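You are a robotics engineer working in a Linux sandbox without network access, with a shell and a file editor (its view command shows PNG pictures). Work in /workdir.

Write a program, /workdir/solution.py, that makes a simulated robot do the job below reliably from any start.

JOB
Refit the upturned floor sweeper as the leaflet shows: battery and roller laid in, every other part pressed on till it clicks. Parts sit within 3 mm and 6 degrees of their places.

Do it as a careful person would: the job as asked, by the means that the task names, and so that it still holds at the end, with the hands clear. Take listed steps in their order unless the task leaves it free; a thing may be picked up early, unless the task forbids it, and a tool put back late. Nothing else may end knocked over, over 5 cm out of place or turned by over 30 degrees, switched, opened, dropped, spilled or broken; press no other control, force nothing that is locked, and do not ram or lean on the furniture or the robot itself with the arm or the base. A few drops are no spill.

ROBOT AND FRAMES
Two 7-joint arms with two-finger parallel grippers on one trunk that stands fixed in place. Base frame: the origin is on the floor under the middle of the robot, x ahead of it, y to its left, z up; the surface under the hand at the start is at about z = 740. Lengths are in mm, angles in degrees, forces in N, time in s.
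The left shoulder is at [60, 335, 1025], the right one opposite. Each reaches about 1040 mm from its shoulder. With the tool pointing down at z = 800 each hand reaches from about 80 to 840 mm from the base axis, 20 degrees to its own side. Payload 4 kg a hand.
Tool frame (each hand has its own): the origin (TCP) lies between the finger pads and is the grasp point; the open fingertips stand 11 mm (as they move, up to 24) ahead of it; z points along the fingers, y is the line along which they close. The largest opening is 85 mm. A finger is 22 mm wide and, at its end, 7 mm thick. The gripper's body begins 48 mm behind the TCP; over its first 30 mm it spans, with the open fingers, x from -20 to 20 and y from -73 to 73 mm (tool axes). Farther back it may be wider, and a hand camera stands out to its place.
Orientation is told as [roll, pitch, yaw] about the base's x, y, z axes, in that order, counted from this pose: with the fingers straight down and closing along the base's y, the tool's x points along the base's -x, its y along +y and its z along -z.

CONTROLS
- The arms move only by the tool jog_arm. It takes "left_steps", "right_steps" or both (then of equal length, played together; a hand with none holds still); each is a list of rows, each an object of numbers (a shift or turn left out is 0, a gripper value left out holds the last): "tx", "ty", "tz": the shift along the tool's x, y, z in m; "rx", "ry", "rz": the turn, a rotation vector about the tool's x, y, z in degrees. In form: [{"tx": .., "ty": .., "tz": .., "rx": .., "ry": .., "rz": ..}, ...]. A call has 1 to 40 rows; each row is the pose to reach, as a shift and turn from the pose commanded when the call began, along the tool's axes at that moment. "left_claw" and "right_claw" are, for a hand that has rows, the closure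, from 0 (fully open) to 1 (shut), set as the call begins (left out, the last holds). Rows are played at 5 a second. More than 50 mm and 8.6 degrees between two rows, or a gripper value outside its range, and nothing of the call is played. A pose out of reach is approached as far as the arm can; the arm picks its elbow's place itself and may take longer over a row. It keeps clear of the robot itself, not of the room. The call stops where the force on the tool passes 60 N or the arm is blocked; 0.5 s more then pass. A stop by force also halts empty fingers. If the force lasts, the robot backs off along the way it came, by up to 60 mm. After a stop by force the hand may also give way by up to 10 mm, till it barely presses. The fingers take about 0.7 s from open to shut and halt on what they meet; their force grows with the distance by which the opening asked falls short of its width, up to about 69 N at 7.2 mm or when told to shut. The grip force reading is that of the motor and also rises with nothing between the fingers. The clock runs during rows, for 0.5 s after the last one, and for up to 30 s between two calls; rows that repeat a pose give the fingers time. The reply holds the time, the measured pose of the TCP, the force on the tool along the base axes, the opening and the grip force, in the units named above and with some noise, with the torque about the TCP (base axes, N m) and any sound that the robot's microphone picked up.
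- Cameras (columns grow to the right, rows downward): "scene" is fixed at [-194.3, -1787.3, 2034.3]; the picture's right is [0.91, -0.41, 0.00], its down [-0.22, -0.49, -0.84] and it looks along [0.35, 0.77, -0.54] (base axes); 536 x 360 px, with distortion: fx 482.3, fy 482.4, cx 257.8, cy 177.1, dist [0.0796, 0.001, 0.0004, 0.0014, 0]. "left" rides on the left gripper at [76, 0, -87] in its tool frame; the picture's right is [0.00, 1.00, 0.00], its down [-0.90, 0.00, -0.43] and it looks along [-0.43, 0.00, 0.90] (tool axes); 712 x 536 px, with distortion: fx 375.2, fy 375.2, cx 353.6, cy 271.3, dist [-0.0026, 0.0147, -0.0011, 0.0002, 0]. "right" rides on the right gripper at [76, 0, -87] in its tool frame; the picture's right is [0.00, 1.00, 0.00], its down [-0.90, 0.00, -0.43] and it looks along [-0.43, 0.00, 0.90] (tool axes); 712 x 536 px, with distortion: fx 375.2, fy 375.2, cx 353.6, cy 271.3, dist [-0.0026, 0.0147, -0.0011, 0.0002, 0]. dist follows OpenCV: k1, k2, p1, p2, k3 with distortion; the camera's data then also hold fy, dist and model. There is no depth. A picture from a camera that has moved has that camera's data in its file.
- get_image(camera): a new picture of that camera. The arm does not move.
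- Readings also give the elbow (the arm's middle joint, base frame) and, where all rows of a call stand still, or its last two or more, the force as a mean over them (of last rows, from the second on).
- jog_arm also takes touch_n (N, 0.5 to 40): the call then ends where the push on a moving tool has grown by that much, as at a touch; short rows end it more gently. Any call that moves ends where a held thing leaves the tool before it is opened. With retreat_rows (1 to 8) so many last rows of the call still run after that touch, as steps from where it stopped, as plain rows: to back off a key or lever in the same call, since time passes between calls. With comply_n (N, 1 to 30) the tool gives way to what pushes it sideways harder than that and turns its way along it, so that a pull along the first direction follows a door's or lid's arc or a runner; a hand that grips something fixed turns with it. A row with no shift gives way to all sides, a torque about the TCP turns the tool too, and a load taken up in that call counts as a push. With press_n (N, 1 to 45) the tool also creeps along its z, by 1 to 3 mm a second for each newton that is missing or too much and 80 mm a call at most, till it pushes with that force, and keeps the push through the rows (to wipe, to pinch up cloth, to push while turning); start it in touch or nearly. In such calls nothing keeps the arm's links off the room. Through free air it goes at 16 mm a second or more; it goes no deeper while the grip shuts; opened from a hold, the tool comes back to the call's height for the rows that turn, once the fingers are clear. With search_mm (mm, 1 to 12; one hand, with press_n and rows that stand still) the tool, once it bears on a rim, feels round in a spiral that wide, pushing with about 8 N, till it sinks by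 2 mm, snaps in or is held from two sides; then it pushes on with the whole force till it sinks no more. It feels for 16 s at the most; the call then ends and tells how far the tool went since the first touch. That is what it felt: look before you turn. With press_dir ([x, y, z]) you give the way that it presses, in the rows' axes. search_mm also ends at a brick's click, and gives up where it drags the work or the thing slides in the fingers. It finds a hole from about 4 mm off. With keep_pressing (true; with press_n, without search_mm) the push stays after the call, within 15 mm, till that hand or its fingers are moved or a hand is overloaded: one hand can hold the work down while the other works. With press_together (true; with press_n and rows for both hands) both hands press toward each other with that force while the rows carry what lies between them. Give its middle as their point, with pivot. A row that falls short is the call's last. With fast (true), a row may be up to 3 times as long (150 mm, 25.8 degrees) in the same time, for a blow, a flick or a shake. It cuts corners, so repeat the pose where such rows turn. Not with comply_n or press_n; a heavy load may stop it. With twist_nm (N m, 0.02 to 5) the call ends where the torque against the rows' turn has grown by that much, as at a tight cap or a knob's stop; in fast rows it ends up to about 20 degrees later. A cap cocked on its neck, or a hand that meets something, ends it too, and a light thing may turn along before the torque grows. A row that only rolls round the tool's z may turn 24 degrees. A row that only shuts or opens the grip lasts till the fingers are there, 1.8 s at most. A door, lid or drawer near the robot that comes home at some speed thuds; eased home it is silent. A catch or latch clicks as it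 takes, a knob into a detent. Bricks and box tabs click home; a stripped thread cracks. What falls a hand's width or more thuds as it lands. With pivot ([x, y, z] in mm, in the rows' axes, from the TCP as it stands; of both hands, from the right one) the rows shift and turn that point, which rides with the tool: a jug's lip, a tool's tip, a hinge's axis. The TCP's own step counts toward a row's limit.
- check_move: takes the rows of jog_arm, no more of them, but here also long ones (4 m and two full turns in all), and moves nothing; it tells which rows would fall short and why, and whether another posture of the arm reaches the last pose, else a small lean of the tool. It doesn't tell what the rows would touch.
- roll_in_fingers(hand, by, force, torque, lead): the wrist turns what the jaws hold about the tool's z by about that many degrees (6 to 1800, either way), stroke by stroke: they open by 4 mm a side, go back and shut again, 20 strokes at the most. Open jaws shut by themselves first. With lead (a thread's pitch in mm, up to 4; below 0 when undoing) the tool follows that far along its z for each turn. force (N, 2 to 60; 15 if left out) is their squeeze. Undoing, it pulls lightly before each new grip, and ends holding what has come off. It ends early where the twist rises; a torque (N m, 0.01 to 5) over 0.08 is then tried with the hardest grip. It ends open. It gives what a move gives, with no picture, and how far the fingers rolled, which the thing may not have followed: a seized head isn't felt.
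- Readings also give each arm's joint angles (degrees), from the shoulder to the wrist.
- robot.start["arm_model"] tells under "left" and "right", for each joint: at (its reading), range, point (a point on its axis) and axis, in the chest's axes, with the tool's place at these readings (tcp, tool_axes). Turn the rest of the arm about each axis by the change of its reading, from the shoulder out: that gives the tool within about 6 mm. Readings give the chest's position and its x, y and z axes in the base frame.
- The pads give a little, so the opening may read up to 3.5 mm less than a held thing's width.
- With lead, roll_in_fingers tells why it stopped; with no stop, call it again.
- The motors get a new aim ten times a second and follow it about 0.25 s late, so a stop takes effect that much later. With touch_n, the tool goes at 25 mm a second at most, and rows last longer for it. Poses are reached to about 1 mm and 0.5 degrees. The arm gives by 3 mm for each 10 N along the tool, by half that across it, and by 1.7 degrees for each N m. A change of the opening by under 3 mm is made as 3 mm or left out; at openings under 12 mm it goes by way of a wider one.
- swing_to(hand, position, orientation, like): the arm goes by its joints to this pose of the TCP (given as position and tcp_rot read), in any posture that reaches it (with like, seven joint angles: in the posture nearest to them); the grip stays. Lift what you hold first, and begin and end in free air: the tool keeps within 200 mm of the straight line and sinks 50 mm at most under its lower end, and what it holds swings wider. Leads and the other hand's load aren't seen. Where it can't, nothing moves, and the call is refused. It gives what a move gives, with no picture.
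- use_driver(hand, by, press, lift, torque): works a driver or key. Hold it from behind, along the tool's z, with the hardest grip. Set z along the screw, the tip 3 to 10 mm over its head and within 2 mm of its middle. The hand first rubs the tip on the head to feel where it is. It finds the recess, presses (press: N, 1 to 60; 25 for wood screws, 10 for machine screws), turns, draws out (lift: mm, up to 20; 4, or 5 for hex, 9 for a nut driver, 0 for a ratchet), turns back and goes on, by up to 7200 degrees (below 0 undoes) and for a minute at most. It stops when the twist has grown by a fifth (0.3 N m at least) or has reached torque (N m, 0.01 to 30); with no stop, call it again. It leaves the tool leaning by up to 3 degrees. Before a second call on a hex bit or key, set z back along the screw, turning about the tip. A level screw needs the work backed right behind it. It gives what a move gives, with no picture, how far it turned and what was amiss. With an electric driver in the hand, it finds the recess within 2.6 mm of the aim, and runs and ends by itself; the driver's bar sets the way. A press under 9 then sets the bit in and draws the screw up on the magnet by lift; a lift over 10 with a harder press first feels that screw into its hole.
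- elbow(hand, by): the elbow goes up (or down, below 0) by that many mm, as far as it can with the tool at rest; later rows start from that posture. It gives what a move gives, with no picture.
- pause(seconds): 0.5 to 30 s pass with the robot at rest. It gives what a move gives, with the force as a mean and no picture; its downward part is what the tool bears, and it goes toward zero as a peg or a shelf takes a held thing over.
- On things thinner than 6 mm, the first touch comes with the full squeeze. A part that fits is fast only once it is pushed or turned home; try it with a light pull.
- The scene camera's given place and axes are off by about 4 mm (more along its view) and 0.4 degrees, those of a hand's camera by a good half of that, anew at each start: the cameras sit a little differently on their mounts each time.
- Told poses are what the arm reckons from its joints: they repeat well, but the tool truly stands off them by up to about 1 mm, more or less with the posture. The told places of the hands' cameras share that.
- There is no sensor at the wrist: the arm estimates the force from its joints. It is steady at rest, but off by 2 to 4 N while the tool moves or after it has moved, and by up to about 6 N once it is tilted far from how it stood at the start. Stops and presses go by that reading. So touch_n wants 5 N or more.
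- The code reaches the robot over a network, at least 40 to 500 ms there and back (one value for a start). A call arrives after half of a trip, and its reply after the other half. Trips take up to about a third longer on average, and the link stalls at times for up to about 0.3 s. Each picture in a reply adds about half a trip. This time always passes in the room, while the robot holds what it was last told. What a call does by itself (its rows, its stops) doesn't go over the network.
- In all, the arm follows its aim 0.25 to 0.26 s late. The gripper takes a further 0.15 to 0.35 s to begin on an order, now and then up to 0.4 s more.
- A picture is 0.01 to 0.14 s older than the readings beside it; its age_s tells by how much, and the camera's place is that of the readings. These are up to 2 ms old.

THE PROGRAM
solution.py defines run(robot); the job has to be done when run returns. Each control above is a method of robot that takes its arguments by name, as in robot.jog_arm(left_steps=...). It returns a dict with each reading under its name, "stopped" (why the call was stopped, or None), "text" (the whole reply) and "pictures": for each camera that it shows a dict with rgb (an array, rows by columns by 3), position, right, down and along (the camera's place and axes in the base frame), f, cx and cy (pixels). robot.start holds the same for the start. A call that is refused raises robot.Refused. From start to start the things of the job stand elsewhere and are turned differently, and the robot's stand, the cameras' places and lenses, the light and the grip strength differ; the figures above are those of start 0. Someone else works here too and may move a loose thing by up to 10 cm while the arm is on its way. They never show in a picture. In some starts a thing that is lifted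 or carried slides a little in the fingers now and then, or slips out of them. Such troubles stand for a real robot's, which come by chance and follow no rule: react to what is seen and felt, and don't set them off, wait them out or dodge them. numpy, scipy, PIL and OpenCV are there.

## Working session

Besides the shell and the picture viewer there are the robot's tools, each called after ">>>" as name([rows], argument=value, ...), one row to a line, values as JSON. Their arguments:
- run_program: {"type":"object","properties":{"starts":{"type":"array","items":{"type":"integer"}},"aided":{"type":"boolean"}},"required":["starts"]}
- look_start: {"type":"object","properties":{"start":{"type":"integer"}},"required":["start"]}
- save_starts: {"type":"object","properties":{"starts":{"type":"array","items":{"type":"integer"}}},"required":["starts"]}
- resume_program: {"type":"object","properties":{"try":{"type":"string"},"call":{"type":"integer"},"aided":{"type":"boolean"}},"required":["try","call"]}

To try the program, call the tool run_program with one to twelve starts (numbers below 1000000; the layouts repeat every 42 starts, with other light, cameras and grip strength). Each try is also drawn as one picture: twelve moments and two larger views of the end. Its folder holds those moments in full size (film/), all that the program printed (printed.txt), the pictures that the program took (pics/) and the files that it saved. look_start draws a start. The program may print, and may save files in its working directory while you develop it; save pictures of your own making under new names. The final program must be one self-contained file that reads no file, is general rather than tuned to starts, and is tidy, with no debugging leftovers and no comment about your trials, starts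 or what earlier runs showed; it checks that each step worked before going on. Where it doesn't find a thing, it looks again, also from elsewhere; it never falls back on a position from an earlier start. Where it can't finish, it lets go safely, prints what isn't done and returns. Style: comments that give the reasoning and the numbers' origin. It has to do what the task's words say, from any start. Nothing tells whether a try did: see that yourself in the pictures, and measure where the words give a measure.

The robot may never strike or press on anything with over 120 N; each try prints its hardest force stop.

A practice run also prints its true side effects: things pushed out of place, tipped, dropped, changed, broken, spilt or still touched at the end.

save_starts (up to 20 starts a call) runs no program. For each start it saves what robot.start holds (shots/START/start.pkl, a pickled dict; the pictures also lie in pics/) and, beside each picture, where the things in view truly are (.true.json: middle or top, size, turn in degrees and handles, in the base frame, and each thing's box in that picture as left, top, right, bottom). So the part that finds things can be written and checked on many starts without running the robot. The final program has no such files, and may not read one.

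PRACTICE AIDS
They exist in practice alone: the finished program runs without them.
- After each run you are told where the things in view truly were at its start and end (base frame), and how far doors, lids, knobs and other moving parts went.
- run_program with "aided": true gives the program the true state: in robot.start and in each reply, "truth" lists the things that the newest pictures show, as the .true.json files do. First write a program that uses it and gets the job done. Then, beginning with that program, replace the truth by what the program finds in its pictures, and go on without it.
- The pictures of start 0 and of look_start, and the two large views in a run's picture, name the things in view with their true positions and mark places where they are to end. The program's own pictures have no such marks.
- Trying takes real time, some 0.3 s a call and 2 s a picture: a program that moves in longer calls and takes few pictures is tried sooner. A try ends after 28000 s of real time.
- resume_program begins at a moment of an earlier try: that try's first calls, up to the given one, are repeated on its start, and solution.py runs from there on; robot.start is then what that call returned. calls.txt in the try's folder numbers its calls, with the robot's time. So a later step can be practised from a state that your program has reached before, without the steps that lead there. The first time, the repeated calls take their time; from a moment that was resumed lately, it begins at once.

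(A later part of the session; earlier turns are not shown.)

```bash
cd /workdir && cat src/p8_job.py
```

```text
# ----------------------------------------------------------------------------
# The job.
# ----------------------------------------------------------------------------
# Where the left hand takes pictures of the table, as x, y and yaw; the right hand mirrors it.
SURVEY = [(610, 300, 15), (560, 450, 90), (560, 130, 90), (520, 60, 180), (540, 150, 270), (540, 330, 180)]
SECOND_SURVEY = [(700, 330, 180), (660, 520, 140), (620, 150, 150), (420, 560, 60), (380, 250, 0), (400, 30, 20)]
SURVEY_HEIGHT = 1040  # the fingers stay above the leaflet, the tallest thing there


def grip_prior(tool, T, width):
    """How firmly a held part is expected to stay as it was gripped: it slides and turns between the pads."""
    axes, pads = tool[:3, :3].T, apply(tool, (fingertip(width) - 5) * Z) - T[:3, 3]
    to_pads = np.block([[axes, axes @ np.cross(pads, np.eye(3))], [np.zeros((3, 3)), axes]])
    return to_pads.T @ stiffness(2, 0.7, 1.5, 2, 3, 2) @ to_pads


class Job:
    def __init__(self, robot):
        self.robot, self.scene = robot, Scene()
        self.arms = [Arm(robot, side) for side in ("left", "right")]

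    # Moving about ---------------------------------------------------------
    def move(self, arm, path, **options):
        """Play a path to its end; False if a touch that was asked for ended it."""
        width, feeling = arm.width, {"touch_n", "press_n"} & set(options)
        arrived = arm.jog(path, **options)
        if not (arrived or feeling or arm.reply["stopped"]) and apart(arm.tool, path[-1])[0] < 30:
            arrived = arm.jog(straight(arm.tool, path[-1], 10) + path[-1:], **options)  # the arm was only late
        if arm.held:
            thing = arm.held
            thing.pose = arm.tool @ arm.hold
            # Fingers that lose their part close further.
            if arm.width < width - 3 or "left the tool" in str(arm.reply["stopped"]):
                arm.held = None
                raise Lost(f"the {thing.part.name} slipped out of the fingers")
        if not (arrived or feeling):
            raise Trouble(f"the {arm.side} arm did not get through: {arm.reply['stopped']}")
        return arrived

    def headroom(self, arm, tools, terrain):
        """How far the hand and what it holds could sink at each pose, keeping a safe distance for travel."""
        # 10 to 20 mm cover the errors of the measured places, and the corners that the lagging arm cuts.
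        ends, rest = hand_cloud(round(arm.width))
        gaps = [clearance(tools, ends, terrain, 12) - 10, clearance(tools, rest, terrain, 20) - 15]
        if arm.held:
            gaps.append(clearance(tools, np.float32(apply(arm.hold, arm.held.model.points)), terrain, 12) - 10)
        return np.min(gaps, 0)

    def raised(self, arm, tool):
        """The pose, lifted as far as travel needs."""
        return shift(z=-min(0, self.headroom(arm, tool[None], Terrain(self.scene.solids(arm.held)))[0])) @ tool

    def lifted(self, arm, path, terrain):
        """A path raised in one arch over what lies under it. A held part stays low, so that a slip does no harm."""
        tools = np.array([arm.tool] + path)
        floor = tools[:, 2, 3] - self.headroom(arm, tools, terrain)
        if not arm.held:  # the empty hand passes over any part, even one that has been moved
            lowest = (tools[:, 2, :3] @ np.vstack(hand_cloud(round(arm.width))).T).min(1)
            floor = np.maximum(floor, TABLE + 100 - lowest)
        floor = np.minimum(np.maximum.accumulate(floor), np.maximum.accumulate(floor[::-1])[::-1])
        steps_off = abs(np.arange(len(tools)) - np.arange(len(tools))[:, None])
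        tools[:, 2, 3] = np.maximum(tools[:, 2, 3], (floor - 25 * (steps_off - 1).clip(0)).max(1))
        return tools

    def travel(self, arm, goal):
        """Go to the goal by a way that is short and low, and keeps the joints off their limits."""
        if arm.tangled():
            self.untangle(arm)
        terrain = Terrain(self.scene.solids(arm.held))
        tools = min((self.lifted(arm, path, terrain) for path in arm.ways_to(goal)),
                    key=lambda way: len(way) / 4 + way[:, 2, 3].max() / 10 - min(15, arm.posture(way[1:])[0].min()))
        self.move(arm, straight(arm.tool, tools[0], 25) + list(tools[1:]) + straight(tools[-1], goal, 25) + [goal])

    def untangle(self, arm):
        """Bring an arm back to its usual posture, high over everything. Where it can't, it has to work as it is."""
        note("UNTANGLE", arm.joints)  # DEV
        inward = arm.shoulder - arm.tool[:3, 3]
        back = unit(inward * (1, 1, 0)) * (np.linalg.norm(inward) > 650)  # a stretched arm can't rise that far
        arm.jog(straight(arm.tool, shift(*100 * back + (1100 - arm.tool[2, 3]) * Z) @ arm.tool))
        try:
            arm.swing(self.rest(arm))
        except Trouble:  # a swing that turns the tool less is more easily found
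            arm.jog(straight(arm.tool, arm.upright(arm.tool)))
            with suppress(Trouble):
                arm.swing(arm.upright(arm.tool))

    def rest(self, arm):
        """Where a hand waits: high up on its own side, out of the other one's way."""
        return shift(380, 480 * arm.sign, 1080) @ turn(Z, 90 * arm.sign) @ DOWN

    def parked(self, arm):
        return apart(arm.tool, self.rest(arm))[0] < 30

    def park(self, arm):
        if not self.parked(arm):
            self.travel(arm, self.rest(arm))

    def other(self, arm):
        return self.arms[arm is self.arms[0]]

    def use(self, arm):
        """Clear the table for this arm."""
        self.park(self.other(arm))

    # Looking --------------------------------------------------------------
    def tour(self, stations):
        """Pictures of the whole table, by one hand after the other."""
        views = []
        for arm in self.arms:
            self.use(arm)
            for x, y, yaw in stations:
                self.travel(arm, shift(x, arm.sign * y, SURVEY_HEIGHT) @ turn(Z, arm.sign * yaw) @ DOWN)
                views.append(arm.look())
                views[-1].move(arm.camera.accord)
        return views

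    def survey(self):
        """Find everything on the table; what the first round of pictures misses is sought from other places."""
        views = [View(self.robot.start["pictures"][arm.side], arm.camera, arm.width) for arm in self.arms]
        for stations in SURVEY, SECOND_SURVEY:
            views += self.tour(stations)
            if self.scene.calibrate(views):
                self.scene.review(views, WHOLE_TABLE, on_sweeper=False)
                if all(thing.pose is not None for thing in self.scene.things):
                    break
        if self.scene.mat is None:
            raise Trouble("the sweeper was not found")

    def look_around(self, point, start_yaw):
        """Review the table around a point, from three sides."""
        point, views = np.r_[point[:2], TABLE + 40], []
        arm = self.arms[int(point[1] < 0)]
        self.use(arm)
        outward = unit((point - arm.shoulder) * (1, 1, 0))
        for yaw in start_yaw + np.array([0, 120, 240]):
            # 40 mm aside and 190 mm back puts the point in the middle of the picture. Far off, the tool has to lean.
            stand_off = turn(-Z, arm.sign * yaw) @ shift(40, 0, -190)
            tools = np.array([self.raised(arm, shift(*point) @ lean(slope * outward - Z) @ stand_off)
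                              for slope in (0, 0.2, -0.2, 0.4, 0.7, 1.1)])
            for tool in tools[arm.posture(tools)[0] > 5][:1]:
                self.travel(arm, tool)
                views.append(arm.look())
        self.scene.review(views, (point - (240, 240, 46), point + (240, 240, 98)), on_sweeper=True)

    def look_for(self, thing):
        """Find a part again: around its last place, all over the table, and on the sweeper."""
        last, thing.pose, thing.doubts = thing.pose, None, 0
        if last is not None:
            self.look_around(last[:3, 3], 40)
        for stations in SURVEY, SECOND_SURVEY:
            if thing.pose is None:
                self.scene.review(self.tour(stations), WHOLE_TABLE, on_sweeper=False)
            if thing.pose is None:
                self.look_around(self.scene.sweeper.pose[:3, 3], 40 + 60 * (stations is SURVEY))
        return thing.pose is not None

    def find_sweeper(self, arm, views):
        """The sweeper has been moved: find it in these pictures, and in more from higher up if need be."""
        scene, last = self.scene, self.scene.sweeper.pose
        box = last[:3, 3] - (280, 280, 76), last[:3, 3] + (280, 280, 20)
        for rise in 60, 60, 0:
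            masked = scene.solids(scene.sweeper, *scene.parts)
            masked += [(arm.held.model, view.tool @ arm.hold)
                       for view in views if arm.held and view.camera is arm.camera]
            for _, guess in search(SWEEPER, Evidence(views, SWEEPER.colours, *box, masked), [], 0, [last])[:1]:
                scene.sweeper.pose = guess
                support, T = scene.sweeper_in(views[-1])
                note("found sweeper", support, T)  # DEV
                if support > SURE + 0.1:
                    scene.sweeper.pose = levelled(SWEEPER, T)
                    return
            if rise:
                self.move(arm, straight(arm.tool, shift(z=rise) @ arm.tool, 20))
                views.append(arm.look())
        scene.sweeper.pose = last
        raise Trouble("the sweeper is not where it was")

    def watch(self, arm, thing):
        """Set the other hand's camera to see the thing from the side: one picture hardly tells depth and tilt."""
        helper, model = self.other(arm), thing.model
        middle, hand = apply(thing.pose, model.middle), hand_solid(round(arm.width))
        tools = np.array([shift(*middle) @ turn(Z, bearing) @ turn(Y, slant) @ DOWN @ turn(Z, yaw) @ shift(55, 0, -210)
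                          for slant in (25, 40, 55) for bearing in range(0, 360, 20) for yaw in range(0, 360, 45)])
        margin, roll = helper.posture(tools)
        wrists = tools[:, :3, 3] - helper.hand * tools[:, :3, 2] - apply(arm.tool, -arm.hand * Z)
        index = np.flatnonzero((margin > 15) & (helper.sign * wrists[:, 1] > 180))
        index = index[self.headroom(helper, tools[index], Terrain(self.scene.solids())) > 10]
        own_sight, points = middle - (arm.tool @ arm.camera.mount)[:3, 3], apply(thing.pose, model.patches[::5])
        worth = {}
        for k in index:
            eye = (tools[k] @ helper.camera.mount)[:3, 3]
            shown = 1 - hand.hides(apply(inv(arm.tool), points), apply(inv(arm.tool), eye), 1.5).mean()
            # Past 55 degrees from above, the marks on the sweeper's floor get too flat to measure.
            # A sight along the line on which the fingers close shows best how far the part has slid between them.
            sight = unit(middle - eye)
            worth[k] = (shown + np.sin(np.radians(angle(sight, own_sight))) - abs(angle(-sight, Z) - 50) / 50
                        + 0.8 * min(abs(sight @ arm.tool[:3, 1]), 0.6)
                        + min(margin[k], 35) / 100 - abs(roll[k] - helper.roll) / 1000)
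        for k in sorted(worth, key=worth.get, reverse=True):
            if hand.distance(apply(inv(arm.tool) @ tools[k], np.vstack(hand_cloud(OPENING)))).min() > 50:
                self.travel(helper, tools[k])
                return

    def look_at_sweeper(self, arm):
        """This hand's picture, the other's unless it is parked, and the sweeper's pose there (None if it had moved)."""
        views, helper = [arm.look()], self.other(arm)
        if not self.parked(helper):
            views.append(helper.look())
            views[1].hands.append((hand_solid(round(arm.width)), arm.tool))
        sweeper = self.scene.refit_sweeper(views)
        if sweeper is None:
            self.find_sweeper(arm, views)
        return views, sweeper

    # Handling a part ------------------------------------------------------
    def pick(self, thing, seat):
        """Take the part on the first leg of its way to the seat. Returns the arm and that leg's goal."""
        scene, part = self.scene, thing.part
        terrain = Terrain(scene.solids(thing))
        leg = route(part, thing.pose, scene.sweeper.pose @ seat, scene.spots(thing), self.arms, terrain, thing.failed)
        if leg is None:
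            self.nudge(thing)
            raise Lost(f"no grip leads the {part.name} to its seat")
        arm, grip, width, goal = leg
        note("route", part.name, arm.side, width, thing.pose @ grip @ DOWN, goal)  # DEV
        self.use(arm)
        with thing.trying(grip, width):
            self.travel(arm, self.raised(arm, shift(z=15) @ thing.pose @ grip @ shift(z=-APPROACH)))
        as_planned = scene.refit(thing, [arm.look()], [thing.pose])
        tool = thing.pose @ grip
        if not as_planned or arm.posture(tool[None])[0][0] < 0:
            thing.doubts += 1
            raise Trouble(f"the {part.name} lies otherwise than planned")
        # The fingers open as widely as there is room for, which forgives an error in the part's place.
        opening = max(min(OPENING, width + 2 * gap) for gap in (GAP, 7, 10)
                      if gap == GAP or room(tool[None], width + 2 * gap, terrain)[0] >= 0)
        before = tool @ shift(z=-30)
        with thing.trying(grip, width):
            self.move(arm, straight(arm.tool, before, 15) + [before] * 3, width=opening)
            self.move(arm, straight(arm.tool, tool, 5) + [tool], touch_n=10)
            if apart(arm.tool, tool)[0] > 3:
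                raise Lost(f"the fingers met something on their way to the {part.name}")
            self.move(arm, [arm.tool], width=0)
            if not -4.5 < arm.width - width < 2.5:  # the pads give by up to 3.5 mm
                self.move(arm, [arm.tool], width=opening)
                raise Lost(f"the fingers did not close on the {part.name} as planned")
        arm.held, arm.hold = thing, inv(grip)
        thing.origin, thing.presses, thing.doubts, thing.absent = thing.pose, 0, 0, []
        arm.sounds.clear()
        return arm, goal

    def nudge(self, thing):
        """Push a part out of a spot that is too tight for any grip. The push ends if the part meets something."""
        points, bare = self.scene.mat
        push = best_push(thing.part, thing.pose, self.scene.solids(thing), points[bare > 15], self.arms)
        if push:
            arm, start, step = push
            note("NUDGE", start, step)  # DEV
            self.use(arm)
            self.travel(arm, self.raised(arm, shift(z=20) @ start))
            self.move(arm, [arm.tool], width=0)
            if self.move(arm, straight(arm.tool, start, 5), touch_n=8):
                self.move(arm, straight(arm.tool, shift(*step) @ start, 5), touch_n=8)
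            self.withdraw(arm)

    def let_go(self, arm):
        """Open the fingers a little and draw them back."""
        arm.held = None
        self.move(arm, [arm.tool], width=min(OPENING, arm.width + 2 * GAP + 1))
< truncated lines 272-278 >
...self.move(arm, straight(arm.tool, back, 12))
        up = shift(z=20) @ arm.tool
        self.move(arm, straight(arm.tool, up, 12) + [up] * 3, width=OPENING)

    def refit_held(self, arm, views):
        """Measure how the part sits in the fingers. It may have slid or swung between the pads."""
        model, expected = arm.held.model, arm.tool @ arm.hold
        pads = arm.tool @ shift(z=fingertip(arm.width) - 5)
        slides = [np.eye(4), shift(4), shift(-4), shift(z=4), shift(z=9)] + [turn(Y, by) for by in (8, -8, 18, -18)]
        starts = [pads @ slide @ inv(pads) @ expected for slide in slides]
        if model is BRUSH:  # its round hub can also roll between them
            starts += [expected @ turn(Z, yaw) for yaw in (-24, -12, 12, 24)]
        fits = [fit(model, T, views, grip_prior(arm.tool, T, arm.width), reaches=reaches)
                for T, reaches in [(expected, FINE)] + [(T, WIDE) for T in starts]]
        supports = np.array([edge_support(model, T, views)[0] for T in fits])
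        T = fits[np.argmax(supports > supports.max() - 0.02)]  # among equals, the one that has slid least
        if model is ROLLER:  # only its end blocks show its roll, so a change has to explain 20 px more of their edges
            rolled = [nearest_twin(model, other, expected) for other in arm.held.part.lookalikes(T)]
            fits = [fit(model, other, views, grip_prior(arm.tool, other, arm.width), FINE)
                    for other in rolled if apart(other, expected)[1] < 27]
            T = max([T] + fits, key=lambda other: merit(model, other, views, []) + 20 * (other is T))
        note("held", supports[0], supports.max(), offset(arm.hold, inv(arm.tool) @ T) * (1, 1, 1, 57.3, 57.3, 57.3))  # DEV
        record("held", name=arm.held.part.name, expected=expected, T=T, views=views, width=arm.width)  # DEV
        if supports.max() < SURE - 0.08:  # in the fingers' shade, edges are fainter
            raise Lost(f"the {arm.held.part.name} does not sit in the fingers as thought")
        arm.hold, arm.held.pose = inv(arm.tool) @ T, T

    def handiest(self, arm, goals):
        """Of these poses of the held part and their twins, the one best reached. The last pose is a last resort."""
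        twins = arm.held.part.twins
        goals = np.vstack([goal @ twins for goal in goals])
        tools = goals @ inv(arm.hold)
        costs = strain(tools, arm.width, [arm], Terrain(self.scene.solids(arm.held)))[0]
        costs[-len(twins):] = 100 + costs[-len(twins):].clip(0, 100)
        margin, roll = arm.posture(tools)
        way = np.linalg.norm(tools[:, :3, 3] - arm.tool[:3, 3], axis=1) / 300 + abs(roll - arm.roll) / 200
        return goals[(costs + way - margin.clip(None, 0)).argmin()]

    def set_down(self, arm, goals):
        """Set the held part down in one of these poses."""
        goal = self.handiest(arm, goals)
        self.travel(arm, self.raised(arm, shift(z=10) @ goal @ inv(arm.hold)))
        self.lower(arm, shift(z=-4) @ goal)
        self.let_go(arm)

    def line_up(self, arm, place):
        """Bring the held part just over a place in the sweeper's frame. Returns that place's pose, as last seen."""
        scene, thing = self.scene, arm.held
        over = shift(z=4 - apply(place, thing.model.corners)[:, 2].min()) @ place
        for _ in range(5):
            if apart(thing.pose, scene.sweeper.pose @ over)[0] > 25:
                self.use(arm)
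                self.travel(arm, self.raised(arm, shift(z=6) @ scene.sweeper.pose @ over @ inv(arm.hold)))
            if self.parked(self.other(arm)):
                self.watch(arm, thing)
            views, sweeper = self.look_at_sweeper(arm)
            if sweeper is None:
                continue
            self.refit_held(arm, views)
            record("goal", goal=sweeper @ place)  # DEV
            error = offset(thing.pose, sweeper @ over)
            note("error", error * (1, 1, 1, 57.3, 57.3, 57.3))  # DEV
            tool = sweeper @ over @ inv(arm.hold)
            self.move(arm, straight(arm.tool, tool, 5) + [tool])
            if np.linalg.norm(arm.force) > 15:  # in free air the reading is off by 6 N at most, plus the part's weight
                raise Trouble(f"the hand met something while lining up the {thing.part.name}")
            # A correction under 2.5 mm and 2.3 degrees is made exactly enough to need no second look.
            if np.linalg.norm(error[:2]) < 2.5 and np.linalg.norm(error[3:]) < 0.04:
                break
        else:
            raise Trouble(f"the {thing.part.name} could not be lined up")
        for _ in range(4):  # the joints stick, so that a move ends up to 1 mm off
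            miss = offset(thing.pose, sweeper @ over)[:3] * (1, 1, 0)
            note("miss", miss)  # DEV
            if np.linalg.norm(miss) < 0.6:
                break
            self.move(arm, [shift(*0.6 * miss) @ arm.tool] * 2)
        return sweeper @ place

    def lower(self, arm, goal):
        """Lower the held part straight down to its goal. Returns how far over it the part has stopped."""
        end = shift(z=goal[2, 3] - arm.held.pose[2, 3]) @ arm.tool
        self.move(arm, straight(arm.tool, end, 3) + [end], touch_n=8)  # twice the force reading's stated error
        note("down", offset(arm.held.pose, goal)[:3])  # DEV
        return arm.held.pose[2, 3] - goal[2, 3]

    def press(self, arm, force, further=0, **options):
        """Push straight down, then ease off: the arm is a spring, and would go on pushing."""
        self.move(arm, [arm.tool] * 8, press_n=force, press_dir=-Z, **options)
        if further and "snap" not in arm.sounds:
            arm.jog([shift(z=-further) @ arm.tool] * 4)
        self.move(arm, [arm.tool] * 5, press_n=4, press_dir=-Z)

    def corner_in(self, arm, seat):
        """Start the roller in its trough, which leaves its end blocks only 0.5 mm all round and has no chamfer.

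        Tipped both ways, it enters with one corner and 1.3 mm more to spare. That corner is pushed
        against the end wall, then the whole edge against the side wall, and the walls guide the rest.
        """
        corner = np.array([-79, -14, -8])
        level = shift(*seat[:3, 3]) @ turn(Z, heading(seat[:3, 0])) @ shift(z=16)  # its blocks' feet level with the rim
        path = [arm.tool]
        for x, y, z, pitch, roll in ((1.3, 1.3, 3, 2.5, 8), (1.3, 1.3, -2.3, 2.5, 8),      # the corner goes in,
                                     (-1.3, 1.3, -2.3, 2.5, 8), (-1.3, 1.3, -2.3, 0, 8),   # to the end wall,
                                     (-0.5, -1.3, -2.3, 0, 8), (-0.5, -1.3, -2.8, 0, 0),   # to the side wall,
                                     (0, 0, -2.8, 0, 0)):                                  # and to the middle
            tipped = level @ shift(*corner + (x, y, z)) @ turn(Y, -pitch) @ turn(X, roll) @ shift(*-corner) @ inv(level)
            tool = tipped @ shift(*(level - seat)[:3, 3]) @ seat @ inv(arm.hold)
            path += between(path[-1], tool, wrap(spin(tool) - spin(path[-1])), 3)[:-1] + [tool] * 3
        self.move(arm, path[1:])

    def lay_in(self, arm, seat, drop):
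        """Put the held part into its seat and let go. Pressed in the grip, it would slide or roll between the pads."""
        thing, sweeper = arm.held, self.scene.sweeper
        place = inv(sweeper.pose) @ self.handiest(arm, [sweeper.pose @ shift(z=drop) @ seat])
        inside = max(3.5, thing.model.peg / 2)  # a catch holds a part up by under 3.3 mm, a rim by 4 or more
        for attempt in range(3):
            goal = self.line_up(arm, place)
            above = arm.tool
            if thing.model is ROLLER:
                self.corner_in(arm, shift(z=-drop) @ goal)
            if self.lower(arm, goal) > inside and attempt and thing.model is not ROLLER:
                self.press(arm, 10, search_mm=4)
                note("searched", offset(thing.pose, goal)[:3])  # DEV
            if thing.pose[2, 3] - goal[2, 3] < inside:
                break
            for _ in range(2):  # the first move only takes the push off
                self.move(arm, straight(arm.tool, shift(*(above - arm.tool)[2, 3] * Z) @ arm.tool, 5))
        else:
            raise Trouble(f"the {thing.part.name} did not go in")
        self.let_go(arm)
        self.inspect(arm, thing, shift(z=-drop) @ place)

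    def press_home(self, thing, seat):
        """Press a part that stands in its seat with the shut fingertips."""
        scene = self.scene
        tops = apply(scene.sweeper.pose @ seat, thing.part.twins[:2, :3, :3] @ thing.part.push)
        tools = np.array([shift(*top + 10 * Z) @ lean(slope * unit(top * (1, 1, 0)) - Z)
                          @ turn(Z, yaw) @ shift(z=-fingertip(0))
                          for top in tops for slope in (0, 0.2, 0.4) for yaw in range(0, 360, 30)])
        ways = [[np.dot(apart(arm.tool, tool), (1 / 500, 1 / 300)) for tool in tools] for arm in self.arms]
        costs = strain(tools, 0, self.arms, Terrain(scene.solids())) + ways
        if not np.isfinite(costs.min()):
            raise Trouble(f"no hand reaches the {thing.part.name} to press it")
        which, index = np.unravel_index(costs.argmin(), costs.shape)
        arm, tool = self.arms[which], inv(scene.sweeper.pose) @ tools[index]
        self.use(arm)
        self.travel(arm, self.raised(arm, shift(z=20) @ tools[index]))
        if self.look_at_sweeper(arm)[1] is None:
            raise Lost("the sweeper has been moved")
        tool = scene.sweeper.pose @ tool
        self.move(arm, straight(arm.tool, tool, 5) + [tool], width=0)
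        arm.sounds.clear()
        # They aim 8 mm past the part's top. A stretched arm is so soft that it may fall short without a touch stop.
        end = shift(z=-18) @ arm.tool
        if self.move(arm, straight(arm.tool, end, 3), touch_n=8) and arm.tool[2, 3] < end[2, 3] + 3:
            thing.absent.append(thing.pose)  # an empty well can look much like its part
            raise Lost(f"the fingertips did not meet the {thing.part.name}")
        # 45 N is the most that press_n gives; 7 mm further add about 9 N for a stiff catch.
        self.press(arm, 45, further=7)
        thing.presses += 1
        self.withdraw(arm)
        if "snap" not in arm.sounds:
            self.watch(arm, thing)
        self.inspect(arm, thing, seat)

    def inspect(self, arm, thing, seat):
        """Measure a part that has just been let go over its seat. A click tells that it is level and right down."""
        thing.clicked |= "snap" in arm.sounds
        views, sweeper = self.look_at_sweeper(arm)
        self.park(self.other(arm))
        if sweeper is None:
            raise Lost("the sweeper has been moved")
        self.scene.refit(thing, views, [sweeper @ seat] + [thing.pose] * (not thing.clicked))
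        record("inspect", name=thing.part.name, expected=sweeper @ seat, T=thing.pose, views=views, width=arm.width)  # DEV
        thing.pose = self.scene.sweeper.pose @ inv(sweeper) @ thing.pose

    def advance(self, thing, seat):
        """One leg of a part's way: pick it up, then set it down turned or put it into its seat."""
        arm, goal = self.pick(thing, seat)
        drop = (inv(self.scene.sweeper.pose) @ goal - seat)[:3, 3]
        if np.linalg.norm(drop) < 20:
            self.lay_in(arm, seat, drop[2])
        else:
            self.set_down(arm, [goal])
            if all(angle(goal[2, :3], up) > 1 for up in thing.part.rests):
                raise Lost(f"the {thing.part.name} has been let tip over")

    def free_hands(self):
        """After a mishap: set a part that is still held down at a free spot or where it came from, and draw back."""
        for arm in self.arms:
            if thing := arm.held:
                self.use(arm)
                self.set_down(arm, placings(thing.model, [thing.pose[2, :3]], self.scene.spots(thing)) + [thing.origin])
            elif arm.width < OPENING - 2:
                self.let_go(arm)

    def fit_in(self, thing):
        """Bring one part into its seat, starting over whenever something goes wrong."""
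        scene, part = self.scene, thing.part
        lost = thing.pose is None
        for _ in range(25):  # a part takes two to five steps; the rest is for mishaps
            try:
                self.free_hands()
                if lost and not self.look_for(thing):
                    break
                lost = False
                seat = min(scene.free_seats(part), key=lambda seat: apart(scene.sweeper.pose @ seat, thing.pose)[0])
                error = part.error(thing.pose, scene.sweeper.pose @ seat)
                note("state", part.name, error, thing.clicked)  # DEV
                # A catch holds its part a little high and askew, but a turn stays once it has clicked.
                # What stays has to keep to the job's 3 mm and 6 degrees, less the error of measuring.
                stands_in = (error < ((3, 6, 12, 3.5) if part.push else (2.5, 2.5, 5, 5))).all()
                if thing.clicked or (stands_in and (not part.push or thing.presses == 3)):
                    thing.seat = seat
                    if part.push and not thing.clicked:
                        print(f"Not sure: the {part.name} is in its place, but was not heard to click.")
                    elif max(error[:2]) > 3 or max(error[2:]) > 6:  # the job's limits
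                        print(f"Not sure: the {part.name} has clicked, but seems to sit askew.")
                    return
                if stands_in:
                    self.press_home(thing, seat)
                else:
                    self.advance(thing, seat)
            except Trouble as trouble:
                note("TROUBLE", trouble)  # DEV
                print(f"Planning again: {trouble}.")
                lost = lost or isinstance(trouble, Lost) or any(arm.held for arm in self.arms)
        raise Trouble(f"the {part.name} " + ("was not found" if thing.pose is None else "would not go into its place"))

    def give_up(self):
        """Leave everything at rest and the hands clear, as far as they still move."""
        with suppress(Trouble):
            self.free_hands()
        for arm in self.arms:
            with suppress(Trouble):
                if arm.held:  # with no way to a free spot, it is set down where it is
                    self.lower(arm, shift(z=TABLE - arm.held.pose[2, 3]) @ arm.held.pose)
                    self.let_go(arm)
                self.park(arm)

    def run(self):
        try:
            self.survey()
            for thing in self.scene.parts:
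                self.fit_in(thing)
            for arm in self.arms:
                self.park(arm)
        except Trouble as trouble:
            self.give_up()
            left = [thing.part.name for thing in self.scene.parts if thing.seat is None]
            print(f"Not done: {trouble}. Still to be fitted: {', '.join(left) or 'nothing'}.")


def run(robot):
    robot = Logged(robot)  # DEV
    Job(robot).run()
```

```bash
cd /workdir && cat tmp/c80.py && cat src/p7_scene.py
```

```text
import sys; A=sys.argv[1:]; sys.argv=sys.argv[:1]
exec(open('/workdir/dev/mc.py').read())
import os
ims=[]
for run,T,sw in ('045_start80',rpy([572.5,192.8,756.3],[27.7,0,-175]),None),('045_start74',rpy([800.5,104.5,756.7],[0,0,-30.9]),rpy([683,-41,810],[0,0,-91])),('045_start74',rpy([762.5,108.1,756.5],[1.5,.4,-25.6]),None):
    f=f'/workdir/tmp/sc_{run}.pkl'
    if not os.path.exists(f):
        V,sc,truth,sv=runviews(run); sc.review(sv,WHOLE_TABLE,False); pickle.dump(([t.pose for t in sc.things],sc.mat),open(f,'wb'))
    SC[run]=pickle.load(open(f,'rb')); j,thing=setup(run,2); thing.pose=T
    if sw is not None: j.scene.sweeper.pose=sw
    pts,bare=j.scene.mat; ter=Terrain(j.scene.solids(thing)); t0=time.time()
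    leg=routed(j,thing,T); print(run,'route',leg and (leg[0].side,leg[2],leg[1][:3,3].round()))
    print(' slides',[(round(w,1),round(heading(way)),l) for w,way,l in slides(thing.part,T,ter,pts[bare>15],j.arms)])
    p=best_push(thing.part,T,j.scene.solids(thing),pts[bare>15],j.arms); print(' push',p and (p[0].side,desc(p[1]),p[2]),time.time()-t0)
    ims.append(drawscene(j,thing,T,half=190,k=1.1))
cv2.imwrite('tmp/a.png',np.hstack(ims))


# ----------------------------------------------------------------------------
# What is known of the things on the table.
# ----------------------------------------------------------------------------
@dataclass(eq=False)
class Thing:
    model: Model
    part: Part = None                           # for the things that are to be fitted
    pose: np.ndarray = None                     # where it was last known to be
    origin: np.ndarray = None                   # where it was last picked up
    seat: np.ndarray = None                     # its place in the sweeper's frame, once it is fitted
    presses: int = 0                            # how often it has been pressed in its seat
    doubts: int = 0                             # how often a close look has overturned the plan to pick it
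    clicked: bool = False                       # whether it was heard to snap home
    failed: list = field(default_factory=list)  # grips that did not work on it
    absent: list = field(default_factory=list)  # poses where it seemed to be, but the fingertips met nothing

    @contextmanager
    def trying(self, grip, width):
        """Any trouble within counts against this grip, so that the next plan is another one."""
        self.failed.append((grip, width))
        yield
        self.failed.pop()


WHOLE_TABLE = (260, -750, TABLE - 6), (1100, 750, TABLE + 90)  # all that the hands reach, as high as a part stands
WIDE = (14, 11) + ROUGH  # search reaches for close pictures, where a millimetre is about 3 px


def chevron(T, views):
    """Which way the V of the roller's blades points: above 0 if, on top, it is toward the roller's +y."""
    total = 0.0
    for view in views:
        points = ROLLER.patches[abs(ROLLER.patches[:, 0]) < 62]
        facing = (unit(points * (0, 1, 1)) * unit(apply(inv(T), view.frame[:3, 3]) - points)).sum(1) > 0.55
        points = points[facing & view.sees(apply(T, points))]
        if len(points):
            along, around = (sum(k * sample(view.rgb, view.pixels(apply(T, points + k * step))).sum(1) for k in (1, -1))
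                             for step in (X, unit(np.cross(points, X))))
            total += np.sign(points[:, 0]) @ (along * around)
    return total


class Scene:
    def __init__(self):
        self.sweeper = Thing(SWEEPER)
        self.parts = [Thing(part.model, part) for part in PARTS for _ in part.seats]
        self.things = [self.sweeper, Thing(BOARD), Thing(BOARD), Thing(LEAFLET)] + self.parts
        self.mat = None

    def solids(self, *without):
        """Everything whose place is known, as (model, pose) pairs."""
        return [(thing.model, thing.pose if thing.seat is None else self.sweeper.pose @ thing.seat)
                for thing in self.things if thing not in without and thing.pose is not None]

    def free_seats(self, part):
        return [seat for seat in part.seats if not any(seat is thing.seat for thing in self.parts)]

    def calibrate(self, views):
        """Find the sweeper, and take each camera's errors and colour cast from it. True if that worked.

        The two arms' reckonings differ by up to 3 mm, so each camera measures it alone, and they meet halfway.
        """
        cameras = {view.camera: [other for other in views if other.camera is view.camera] for view in views}
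        for camera, own in cameras.items():
            camera.balance(own)
        evidence = Evidence(views, SWEEPER.colours, *WHOLE_TABLE)
        # The search is random, and can mistake a round thing's yaw. Then only the rim fits, half of all edges.
        for _, guess in (found for _ in range(4) for found in search(SWEEPER, evidence, [], 0)[:1]):
            poses = [levelled(SWEEPER, calibrate(SWEEPER, guess, own, stiffness(30, 30, 0.5, 0.2, 0.2, 10)))
                     for own in cameras.values()]
            if np.mean([edge_support(SWEEPER, T, own)[0] for T, own in zip(poses, cameras.values())]) > 0.6:
                break
        else:
            return False
        T = nudged(poses[0], offset(*poses) / 2)
        for (camera, own), seen in zip(cameras.items(), poses):
            camera.accord = T @ inv(seen) @ camera.accord
            for view in own:
                view.move(T @ inv(seen))
            camera.balance(own, apply(T, SWEEPER.patches[SWEEPER.patch_normals[:, 2] > 0.9]))
        self.sweeper.pose, self.mat = T, Evidence(views, ["mat"], *WHOLE_TABLE, [(SWEEPER, T)]).patch()
        return True

    def best_fit(self, thing, poses, views, close=False):
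        """A thing's best pose near the given ones and their lookalikes, and its rating."""
        model, known = thing.model, self.solids(thing)
        # A thing at rest is seldom much higher or lower than thought, in its middle or at its rim.
        height = 0.05 if thing.clicked else 1.0
        prior = stiffness(5, 5, height, *[80 * height / model.radius] * 2, 5)
        starts = list(poses)
        if thing.part and not thing.clicked and thing.doubts < 2:  # single pictures can contradict each other for ever
            starts += [other for T in poses for other in thing.part.lookalikes(T)]
        if close:  # in a close picture, a fit only finds edges within about 4 mm
            steps = [np.r_[5 * side, 0, 0, 0] for side in (X, -X, Y, -Y)]
            steps += [np.r_[0, 0, 0, 0.12 * k * Z] for k in (-2, -1, 1, 2)]
            starts += [nudged(T, step) for T in poses for step in steps]
        fits = [fit(model, T, views, prior, reaches=WIDE if close else ROUGH, blockers=known) for T in starts]
        T = max(fits + poses[:1] * (not close), key=lambda T: merit(model, T, views, known))
        return rating(model, T, views, known), T if thing.part else levelled(model, T)

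    def confirmed(self, thing, views):
        """Whether a thing is still in its place, as far as the pictures show that place."""
        model = thing.model
        middle = apply(thing.pose, model.middle * (model is not SWEEPER))
        views = [view for view in closest_views(views, middle, self.solids(thing))
                 if np.linalg.norm(view.frame[:3, 3] - middle) < 420]  # farther off, a pixel spans over 1.1 mm
        if len(views) < 2:
            return True
        rated, T = self.best_fit(thing, [thing.pose], views)
        if rated > SURE:
            thing.pose = T
        return rated > SURE

    def review(self, views, box, on_sweeper):
        """Search a box for all that is missing or has moved, on top of the sweeper too if so told.

        Grey parts and doubtful finds come last, when the rest is known and no longer distracts.
        """
        missing = [thing for model in (SWEEPER, BOARD, LEAFLET, GUARD, ROLLER, BRUSH, BATTERY, DRIVE, COVER, CASTOR)
                   for thing in self.things if thing.model is model and thing.seat is None
                   and (thing.pose is None or not self.confirmed(thing, views))]
        for thing in missing:
            if thing.part:
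                thing.pose = None
        doubtful = {}
        for least in SURE + 0.12, SURE:
            for thing in list(missing):
                model, loose = thing.model, thing.part is not None
                known = self.solids() if loose else [] if model is SWEEPER else self.solids(*missing, *self.parts)
                masked = [solid for solid in known
                          if solid[0] is not BOARD and not (solid[0] is SWEEPER and on_sweeper)]
                seats = self.free_seats(thing.part) if loose and on_sweeper else []
                hints = doubtful.get(thing, []) + [self.sweeper.pose @ seat for seat in seats]
                found = search(model, Evidence(views, model.colours, *box, masked), known, 0.15 * loose, hints)
                doubtful[thing] = [T for rated, T in found if rated > SURE - 0.05]
                note("found", thing.part and thing.part.name, *[x for pair in found[:2] for x in pair])  # DEV
                found = [T for rated, T in found if rated > (least if loose else SURE)
                         and not any(alike(model, T, other, 10) for other in thing.absent)]
                if not found:
                    continue
                missing.remove(thing)
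                if loose:
                    close = closest_views(views, apply(found[0], model.middle), known)
                    T = self.best_fit(thing, found[:1], close)[1]
                    thing.pose = T @ turn(Z, 180 * (model is ROLLER and chevron(T, close) < 0))
                else:  # a sliver of something else can rate well, but explains little
                    thing.pose = max(found, key=lambda T: merit(model, T, views, known))

    def refit(self, thing, views, guesses):
        """Measure a part in close pictures. True if it lies so near the first guess that a planned grip still fits."""
        before = guesses[0]
        rated, T = self.best_fit(thing, guesses, views, close=True)
        note("refit", thing.part.name, rated, T, apart(before, T))  # DEV
        if rated < SURE - 0.05:
            raise Lost(f"the {thing.part.name} is not where it was")
        thing.pose = nearest_twin(thing.model, T, before)
        return np.all(np.less(apart(before, thing.pose), (12, 12)))

    def sweeper_in(self, view):
        """How well a close picture bears out the sweeper within about 8 mm of its last place, and its pose there."""
        blockers, fits = self.solids(self.sweeper), []
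        for x, y, yaw in (0, 0, 0), (5, 0, 0), (-5, 0, 0), (0, 5, 0), (0, -5, 0), (0, 0, 2), (0, 0, -2):
            start = self.sweeper.pose @ shift(x, y) @ turn(Z, yaw)
            T = fit(SWEEPER, start, [view], stiffness(10, 10, 1.5, 0.5, 0.5, 5), reaches=WIDE, blockers=blockers)
            fits.append((edge_support(SWEEPER, T, [view], blockers)[0], T))
            if fits[-1][0] > CERTAIN:
                break
        return max(fits, key=lambda pair: pair[0])

    def refit_sweeper(self, views):
        """The sweeper's pose as the first picture has it, the arm's own small errors included; None if it has moved.

        The other picture is shifted to agree, so that the two measure a part against the sweeper.
        """
        poses = []
        for view in list(views):
            support, T = self.sweeper_in(view)
            note("sweeper", support, T, apart(self.sweeper.pose, T))  # DEV
            if support > SURE:
                poses.append(T)
                view.move(poses[0] @ inv(T))
                self.sweeper.pose = levelled(SWEEPER, poses[0])
            elif poses:
                views.remove(view)
            else:
                return None
        return poses[0]

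    def spots(self, thing):
        """Free places to set a part down, roomy and easy to reach: one on each board, and six on the mat."""
        terrain, spots = Terrain(self.solids(thing)), []
        top = BOARD.patches[BOARD.patch_normals[:, 2] > 0.9]
        boards = [(apply(T, top), np.inf, [np.sign(T[1, 3])]) for model, T in self.solids() if model is BOARD]
        for points, bare, sides in boards + [(*self.mat, (1, -1) * 3)] * (len(self.mat[0]) > 0):
            level = abs(terrain.height - points[0, 2]) < 1
            free = np.minimum(bare, terrain.room_around(points, level)) - thing.model.radius
            for side in sides:
                worth = free.clip(None, 70) - np.linalg.norm(points[:, :2] - (540, 400 * side), axis=1) / 8
                if (free > 10).any():
                    spots.append(points[np.where(free > 10, worth, -np.inf).argmax()])
                    free[np.linalg.norm(points - spots[-1], axis=1) < 100] = 0
        return spots
```

```bash
cd /workdir && cat src/p0_head.py src/p5_arm.py && cat dev/odd.sh && grep -n "class Terrain" -A60 src/p*.py | cut -c1-150
```

```text
"""Refit the upturned floor sweeper in the leaflet's order: battery, cover, roller, guard, drives, castor, brushes.

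The hand cameras survey the table, and each thing is found by fitting a measured model to the
edges in their pictures. A part is measured again close up, picked (and set down turned, if no
grip suits both ends of its way), lined up over its seat while the other hand's camera watches,
and lowered in by touch. All but the battery and the roller are then pressed with the fingertips
till they are heard to click. Each step is checked: a part that has been moved, has slipped or
sits askew is looked for again and started over.

Lengths are in mm and angles in degrees; poses are 4 x 4 matrices, in the base frame unless told otherwise.
"""
import functools
import itertools
import re
from contextlib import contextmanager, suppress
from dataclasses import dataclass, field

import cv2
import numpy as np
from scipy.linalg import block_diag
from scipy.spatial import ConvexHull
from scipy.spatial.transform import Rotation


# ----------------------------------------------------------------------------
# One arm: what it can reach, and its moves.
# ----------------------------------------------------------------------------
class Trouble(Exception):
    """A step did not go as planned."""


class Lost(Trouble):
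    """A part is not where it was thought to be, or needs a fresh look."""


def lean(axis):
    """The tool pointing along the axis, with no spin."""
    return swing(-Z, axis) @ DOWN


def spin(T):
    """The tool's yaw once it is swung back to point straight down."""
    return heading((swing(T[:3, 2], -Z) @ T @ DOWN)[:3, 0])


def between(A, B, spun, step=40.0, bow=0 * X):
    """Poses from A to B, within a row's limits (50 mm, 8.6 degrees), spinning by `spun` and bowed by a vector."""
    turned = abs(spun) + 1.3 * angle(A[:3, 2], B[:3, 2])
    count = int(np.ceil(max(1, (apart(A, B)[0] + 2 * np.linalg.norm(bow)) / step, turned / 7.5)))
    return [shift(*(A + t * (B - A))[:3, 3] + 4 * t * (1 - t) * bow) @ lean((A + t * (B - A))[:3, 2])
            @ turn(-Z, spin(A) + t * spun) for t in np.arange(1, count + 1) / count]


def straight(A, B, step=40.0):
    return between(A, B, wrap(spin(B) - spin(A)), step)


class Arm:
    def __init__(self, robot, side):
        self.robot, self.side, self.sign = robot, side, 1 if side == "left" else -1
        model = robot.start["arm_model"][side]
        shoulder, elbow, wrist = np.array(model["point"])[1::2]
        self.shoulder = shoulder + robot.start["chest position"]
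        links = np.diff([shoulder, elbow, wrist, model["tcp"]], axis=0)
        self.upper, self.fore, self.hand = np.linalg.norm(links, axis=1)
        self.limits = np.array(model["range"])[:, 1]
        self.sounds = []
        self.read(robot.start)
        self.camera = Camera(robot.start["pictures"][side], self.tool)
        self.aim = self.tool
        self.held = self.hold = None  # the thing in its fingers, and that thing's pose in the tool's frame

    def read(self, reply):
        def reading(name):
            return np.array(reply[f"{self.side}_{name}"], float)

        turned = Rotation.from_euler("xyz", reading("tcp_rot"), degrees=True).as_matrix()
        self.tool = pose(reading("position"), turned) @ DOWN
        self.width, self.force, self.joints = float(reading("width")), reading("contact_force"), reading("joint angles")
        self.roll = self.joints[4] + self.joints[6]
        self.reply = reply
        self.sounds += re.findall(r"\w+", str(reply.get("heard", "")))

    def command(self, control, **arguments):
        try:
            self.read(control(**arguments))
        except self.robot.Refused as refusal:
            raise Trouble(f"the {self.side} arm refused a move: {refusal}") from None

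    def tangled(self):
        """Whether the shoulder or the wrist has flipped over, so that a joint would soon run into its stop."""
        return (abs(self.joints[[0, 2, 4]]) > (110, 135, 135)).any()

    def posture(self, tools):
        """For tool poses: the least angle left to a joint's limit, and the wrist's roll.

        The arm picks its elbow's place itself, and can be relied on to find one 5 to 35 degrees
        outward of straight up. The roll is the sum of joints 5 and 7.
        """
        reach = tools[:, :3, 3] - self.hand * tools[:, :3, 2] - self.shoulder
        span, line = np.linalg.norm(reach, axis=1, keepdims=True), unit(reach)
        foot = (self.upper ** 2 - self.fore ** 2 + span ** 2) / (2 * span)
        height = np.sqrt((self.upper ** 2 - foot ** 2).clip(1e-6))
        up = unit(Z - line[:, 2:] * line)
        out = np.radians([5, 20, 35])[:, None, None]
        elbow = foot * line + height * (np.cos(out) * up + np.sin(out) * self.sign * np.cross(up, line))
        fore = unit(reach - elbow)
        hinge = unit(np.cross(elbow, fore))
        wrist = np.stack([np.cross(hinge, fore), hinge, fore], 2) @ (tools[:, :3, :3] * (-1, -1, 1))
        j4, j6 = np.degrees(np.arccos(np.clip([(unit(elbow) * fore).sum(2), wrist[..., 2, 2]], -1, 1)))
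        j5 = self.sign * np.degrees(np.arctan2(wrist[..., 1, 2], wrist[..., 0, 2]))
        j7 = self.sign * np.degrees(np.arctan2(wrist[..., 2, 1], -wrist[..., 2, 0]))
        # The elbow is kept 15 degrees bent, and the wrist off its straight and its folded-back postures.
        margin = np.min([self.limits[3] - j4, j4 - 15, self.limits[5] - j6, j6, 115 - abs(j5),
                         self.limits[6] - abs(j7)], axis=0) - [[5], [0], [5]]
        best = margin.argmax(0), np.arange(len(tools))
        return margin[best], (j5 + j7)[best]

    def upright(self, tool):
        """The pose with the tool pointing down, or leaning outward as far as its reach needs."""
        outward = unit((tool[:3, 3] - self.shoulder) * (1, 1, 0))
        tools = np.array([shift(*tool[:3, 3]) @ lean(slope * outward - Z) @ turn(-Z, spin(tool))
                          for slope in (0, 0.2, 0.4, 0.7)])
        return tools[self.posture(tools)[0].clip(None, 15).argmax()]

    def ways_to(self, goal):
        """Paths to the goal: straight or bowed toward the shoulder, and also by way of upright poses.

        Between two leaning poses the wrist could straighten and flip over. Each path spins the way
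        that keeps the last joint off its stops.
        """
        inward = unit((self.shoulder - (self.tool + goal)[:3, 3] / 2) * (1, 1, 0)) * min(apart(self.tool, goal)[0], 500)
        for first, last in (self.tool, goal), (self.upright(self.tool), self.upright(goal)):
            rolls = self.posture(np.array([self.tool, first, last]))[1]
            wanted = self.sign * (self.roll - rolls[0] + rolls[1] - rolls[2])
            for bow in 0, 0.16, 0.32:
                middle = between(first, last, wanted + wrap(spin(last) - spin(first) - wanted), 30, bow * inward)
                yield middle if first is self.tool else straight(self.tool, first) + middle + straight(last, goal)

    def rows(self, path):
        """Rows for a path. They count from the measured pose, so the arm's steady error cancels."""
        axes = self.aim[:3, :3]
        steps = [np.r_[s[:3] @ axes / 1000, np.degrees(s[3:] @ axes)] for s in (offset(self.tool, T) for T in path)]
        return [dict(zip(("tx", "ty", "tz", "rx", "ry", "rz"), map(float, step))) for step in steps]

    def jog(self, path, width=None, **options):
        """Play a path, with the fingers set to a width. False if something stopped it."""
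        if width is not None:
            options[f"{self.side}_claw"] = float(np.clip(1 - width / OPENING, 0, 1))
        if "press_dir" in options:
            options["press_dir"] = [float(v) for v in options["press_dir"] @ self.aim[:3, :3]]
        while path:
            # A call takes 40 rows, and a row's turn has to stay under a half turn.
            count = len(list(itertools.takewhile(lambda T: apart(self.tool, T)[1] < 165, path[:40])))
            aim = nudged(self.aim, offset(self.tool, path[count - 1]))
            self.command(self.robot.jog_arm, **{f"{self.side}_steps": self.rows(path[:count])}, **options)
            gap = apart(self.tool, path[count - 1])
            short = gap[0] > 12 or gap[1] > 4  # far more than the stated 1 mm and 0.5 degrees, or the arm's lag
            dropped = (short or self.reply["stopped"] or "press_n" in options
                       or any("arm can" in key for key in self.reply))
            self.aim = self.tool if dropped else aim  # after such calls the robot, too, counts from where it stands
            if self.reply["stopped"] or (short and "press_n" not in options):
                return False
            path = path[count:]
        return True

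    def swing(self, goal):
        """Go by the joints to a pose, in the usual posture: elbow up and bent, joints 1, 3 and 5 near their middles."""
        angles = Rotation.from_matrix((goal @ DOWN)[:3, :3]).as_euler("xyz", degrees=True)
        self.command(self.robot.swing_to, hand=self.side, position=goal[:3, 3].tolist(), orientation=angles.tolist(),
                     like=[-15, 20, 0, 85, 0, 80, 110])
        self.aim = self.tool

    def look(self):
        picture = self.robot.get_image(camera=self.side)["pictures"][self.side]
        view = View(picture, self.camera, self.width)
        view.n = self.robot._n  # DEV
        self.tool = view.tool  # newer than the last reading, and the arm has settled meanwhile
        return view
#!/bin/bash
python /workdir/dev/sum.py $1 | cut -c1-${2:-260} | grep -vE '^[ 0-9]{3} [a-z]+ [LR] w[0-9]+ tilt\([-0-9,]*\)( h0\.[5-9][0-9](\([-0-9,]*\))?)* d-?[0-6]\.[0-9]( S\([01]\.[0-9],-?[0-2]\.[0-9],[0-4],[01]\.[0-9]\))?( \[snap45\] S\([01]\.[0-9],-?0\.[0-9],0,[01]\.[0-9]\))?$' | grep -v '^$'
src/p4_search.py:10:class Terrain:
src/p4_search.py-11-    """The height of the table and of the given things on it, on a 1 mm grid."""
src/p4_search.py-12-
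src/p4_search.py-13-    CORNER, SHAPE = np.array([100, -900]), (1100, 1800)
src/p4_search.py-14-
src/p4_search.py-15-    def __init__(self, things=()):
src/p4_search.py-16-        self.height = np.full(self.SHAPE, TABLE, np.float32)
src/p4_search.py-17-        self.grown = {}
src/p4_search.py-18-        for model, T in sorted(things, key=lambda thing: thing[0] is not SWEEPER):
src/p4_search.py-19-            for hull in model.hulls:
src/p4_search.py-20-                self.add(ConvexHull(apply(T, hull.points[hull.vertices])))
src/p4_search.py-21-            if model is LEAFLET:  # it would topple at a touch, so it counts as standing more upright too
src/p4_search.py-22-                self.add(ConvexHull(apply(T, wedge(0))))
src/p4_search.py-23-            for outline, depth in WELLS if model is SWEEPER else ():
src/p4_search.py-24-                corners = 16 * (apply(T, outline)[:, :2] - self.CORNER)[:, ::-1]
src/p4_search.py-25-                cv2.fillPoly(self.height, [corners.round().astype(np.int32)], T[2, 3] - depth, shift=4)
src/p4_search.py-26-
src/p4_search.py-27-    def add(self, hull):
src/p4_search.py-28-        low = (hull.min_bound[:2] - self.CORNER).astype(int).clip(0, self.SHAPE)
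src/p4_search.py-29-        high = (hull.max_bound[:2] - self.CORNER + 2).astype(int).clip(0, self.SHAPE)
src/p4_search.py-30-        if (high <= low).any():
src/p4_search.py-31-            return
src/p4_search.py-32-        x, y = np.ogrid[low[0]:high[0], low[1]:high[1]]
src/p4_search.py-33-        inside = np.zeros(high - low, np.uint8)
src/p4_search.py-34-        outline = cv2.convexHull((16 * (hull.points[:, :2] - self.CORNER - low))[:, ::-1].round().astype(np.int32))
src/p4_search.py-35-        cv2.fillConvexPoly(inside, outline, 1, shift=4)
src/p4_search.py-36-        top = np.full(high - low, hull.max_bound[2])
src/p4_search.py-37-        for a, b, c, d in np.unique(hull.equations[hull.equations[:, 2] > 0.1].round(4), axis=0):
src/p4_search.py-38-            top = np.minimum(top, -(a * (x + self.CORNER[0]) + b * (y + self.CORNER[1]) + d) / c)
src/p4_search.py-39-        patch = self.height[low[0]:high[0], low[1]:high[1]]
src/p4_search.py-40-        np.maximum(patch, top, out=patch, where=inside > 0)
src/p4_search.py-41-
src/p4_search.py-42-    def under(self, points, radius=0):
src/p4_search.py-43-        """The greatest height within the radius of each point; the least, for a radius below 0."""
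src/p4_search.py-44-        if radius not in self.grown:
src/p4_search.py-45-            self.grown[radius] = (cv2.dilate if radius > 0 else cv2.erode)(self.height, disk(abs(radius)))
src/p4_search.py-46-        return self.grown[radius][self.cells(points)]
src/p4_search.py-47-
src/p4_search.py-48-    def room_around(self, points, ground):
src/p4_search.py-49-        """How far each point is from the edge of the ground, which is a mask of the grid."""
src/p4_search.py-50-        return cv2.distanceTransform(np.uint8(ground), cv2.DIST_L2, 3)[self.cells(points)]
src/p4_search.py-51-
src/p4_search.py-52-    def cells(self, points):
src/p4_search.py-53-        return tuple((points[..., k] - (self.CORNER[k] - 0.5)).astype(int).clip(0, self.SHAPE[k] - 1) for k in (0, 1))
src/p4_search.py-54-
src/p4_search.py-55-
src/p4_search.py-56-SPREAD, PIXELS = 1.4, 420  # a plan view reaches 54 degrees from straight down, at 2.5 mm a pixel from 380 mm
src/p4_search.py-57-
src/p4_search.py-58-
src/p4_search.py-59-def resized(image, count):
src/p4_search.py-60-    method = cv2.INTER_AREA if count < len(image) else cv2.INTER_LINEAR
src/p4_search.py-61-    return cv2.resize(np.float32(image), (count, count), interpolation=method)
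src/p4_search.py-62-
src/p4_search.py-63-
src/p4_search.py-64-def plan_view(view, colours, blockers):
src/p4_search.py-65-    """A picture's features as a camera in its place would see them looking straight down.
src/p4_search.py-66-
src/p4_search.py-67-    The channels are a weight and, times that, the edges' strength as a vector at twice
src/p4_search.py-68-    their direction's angle, and the chances of the colours. What shows a blocker has no weight.
src/p4_search.py-69-    """
src/p4_search.py-70-    slants = ((np.arange(140) + 0.5) / 70 - 1) * SPREAD
```

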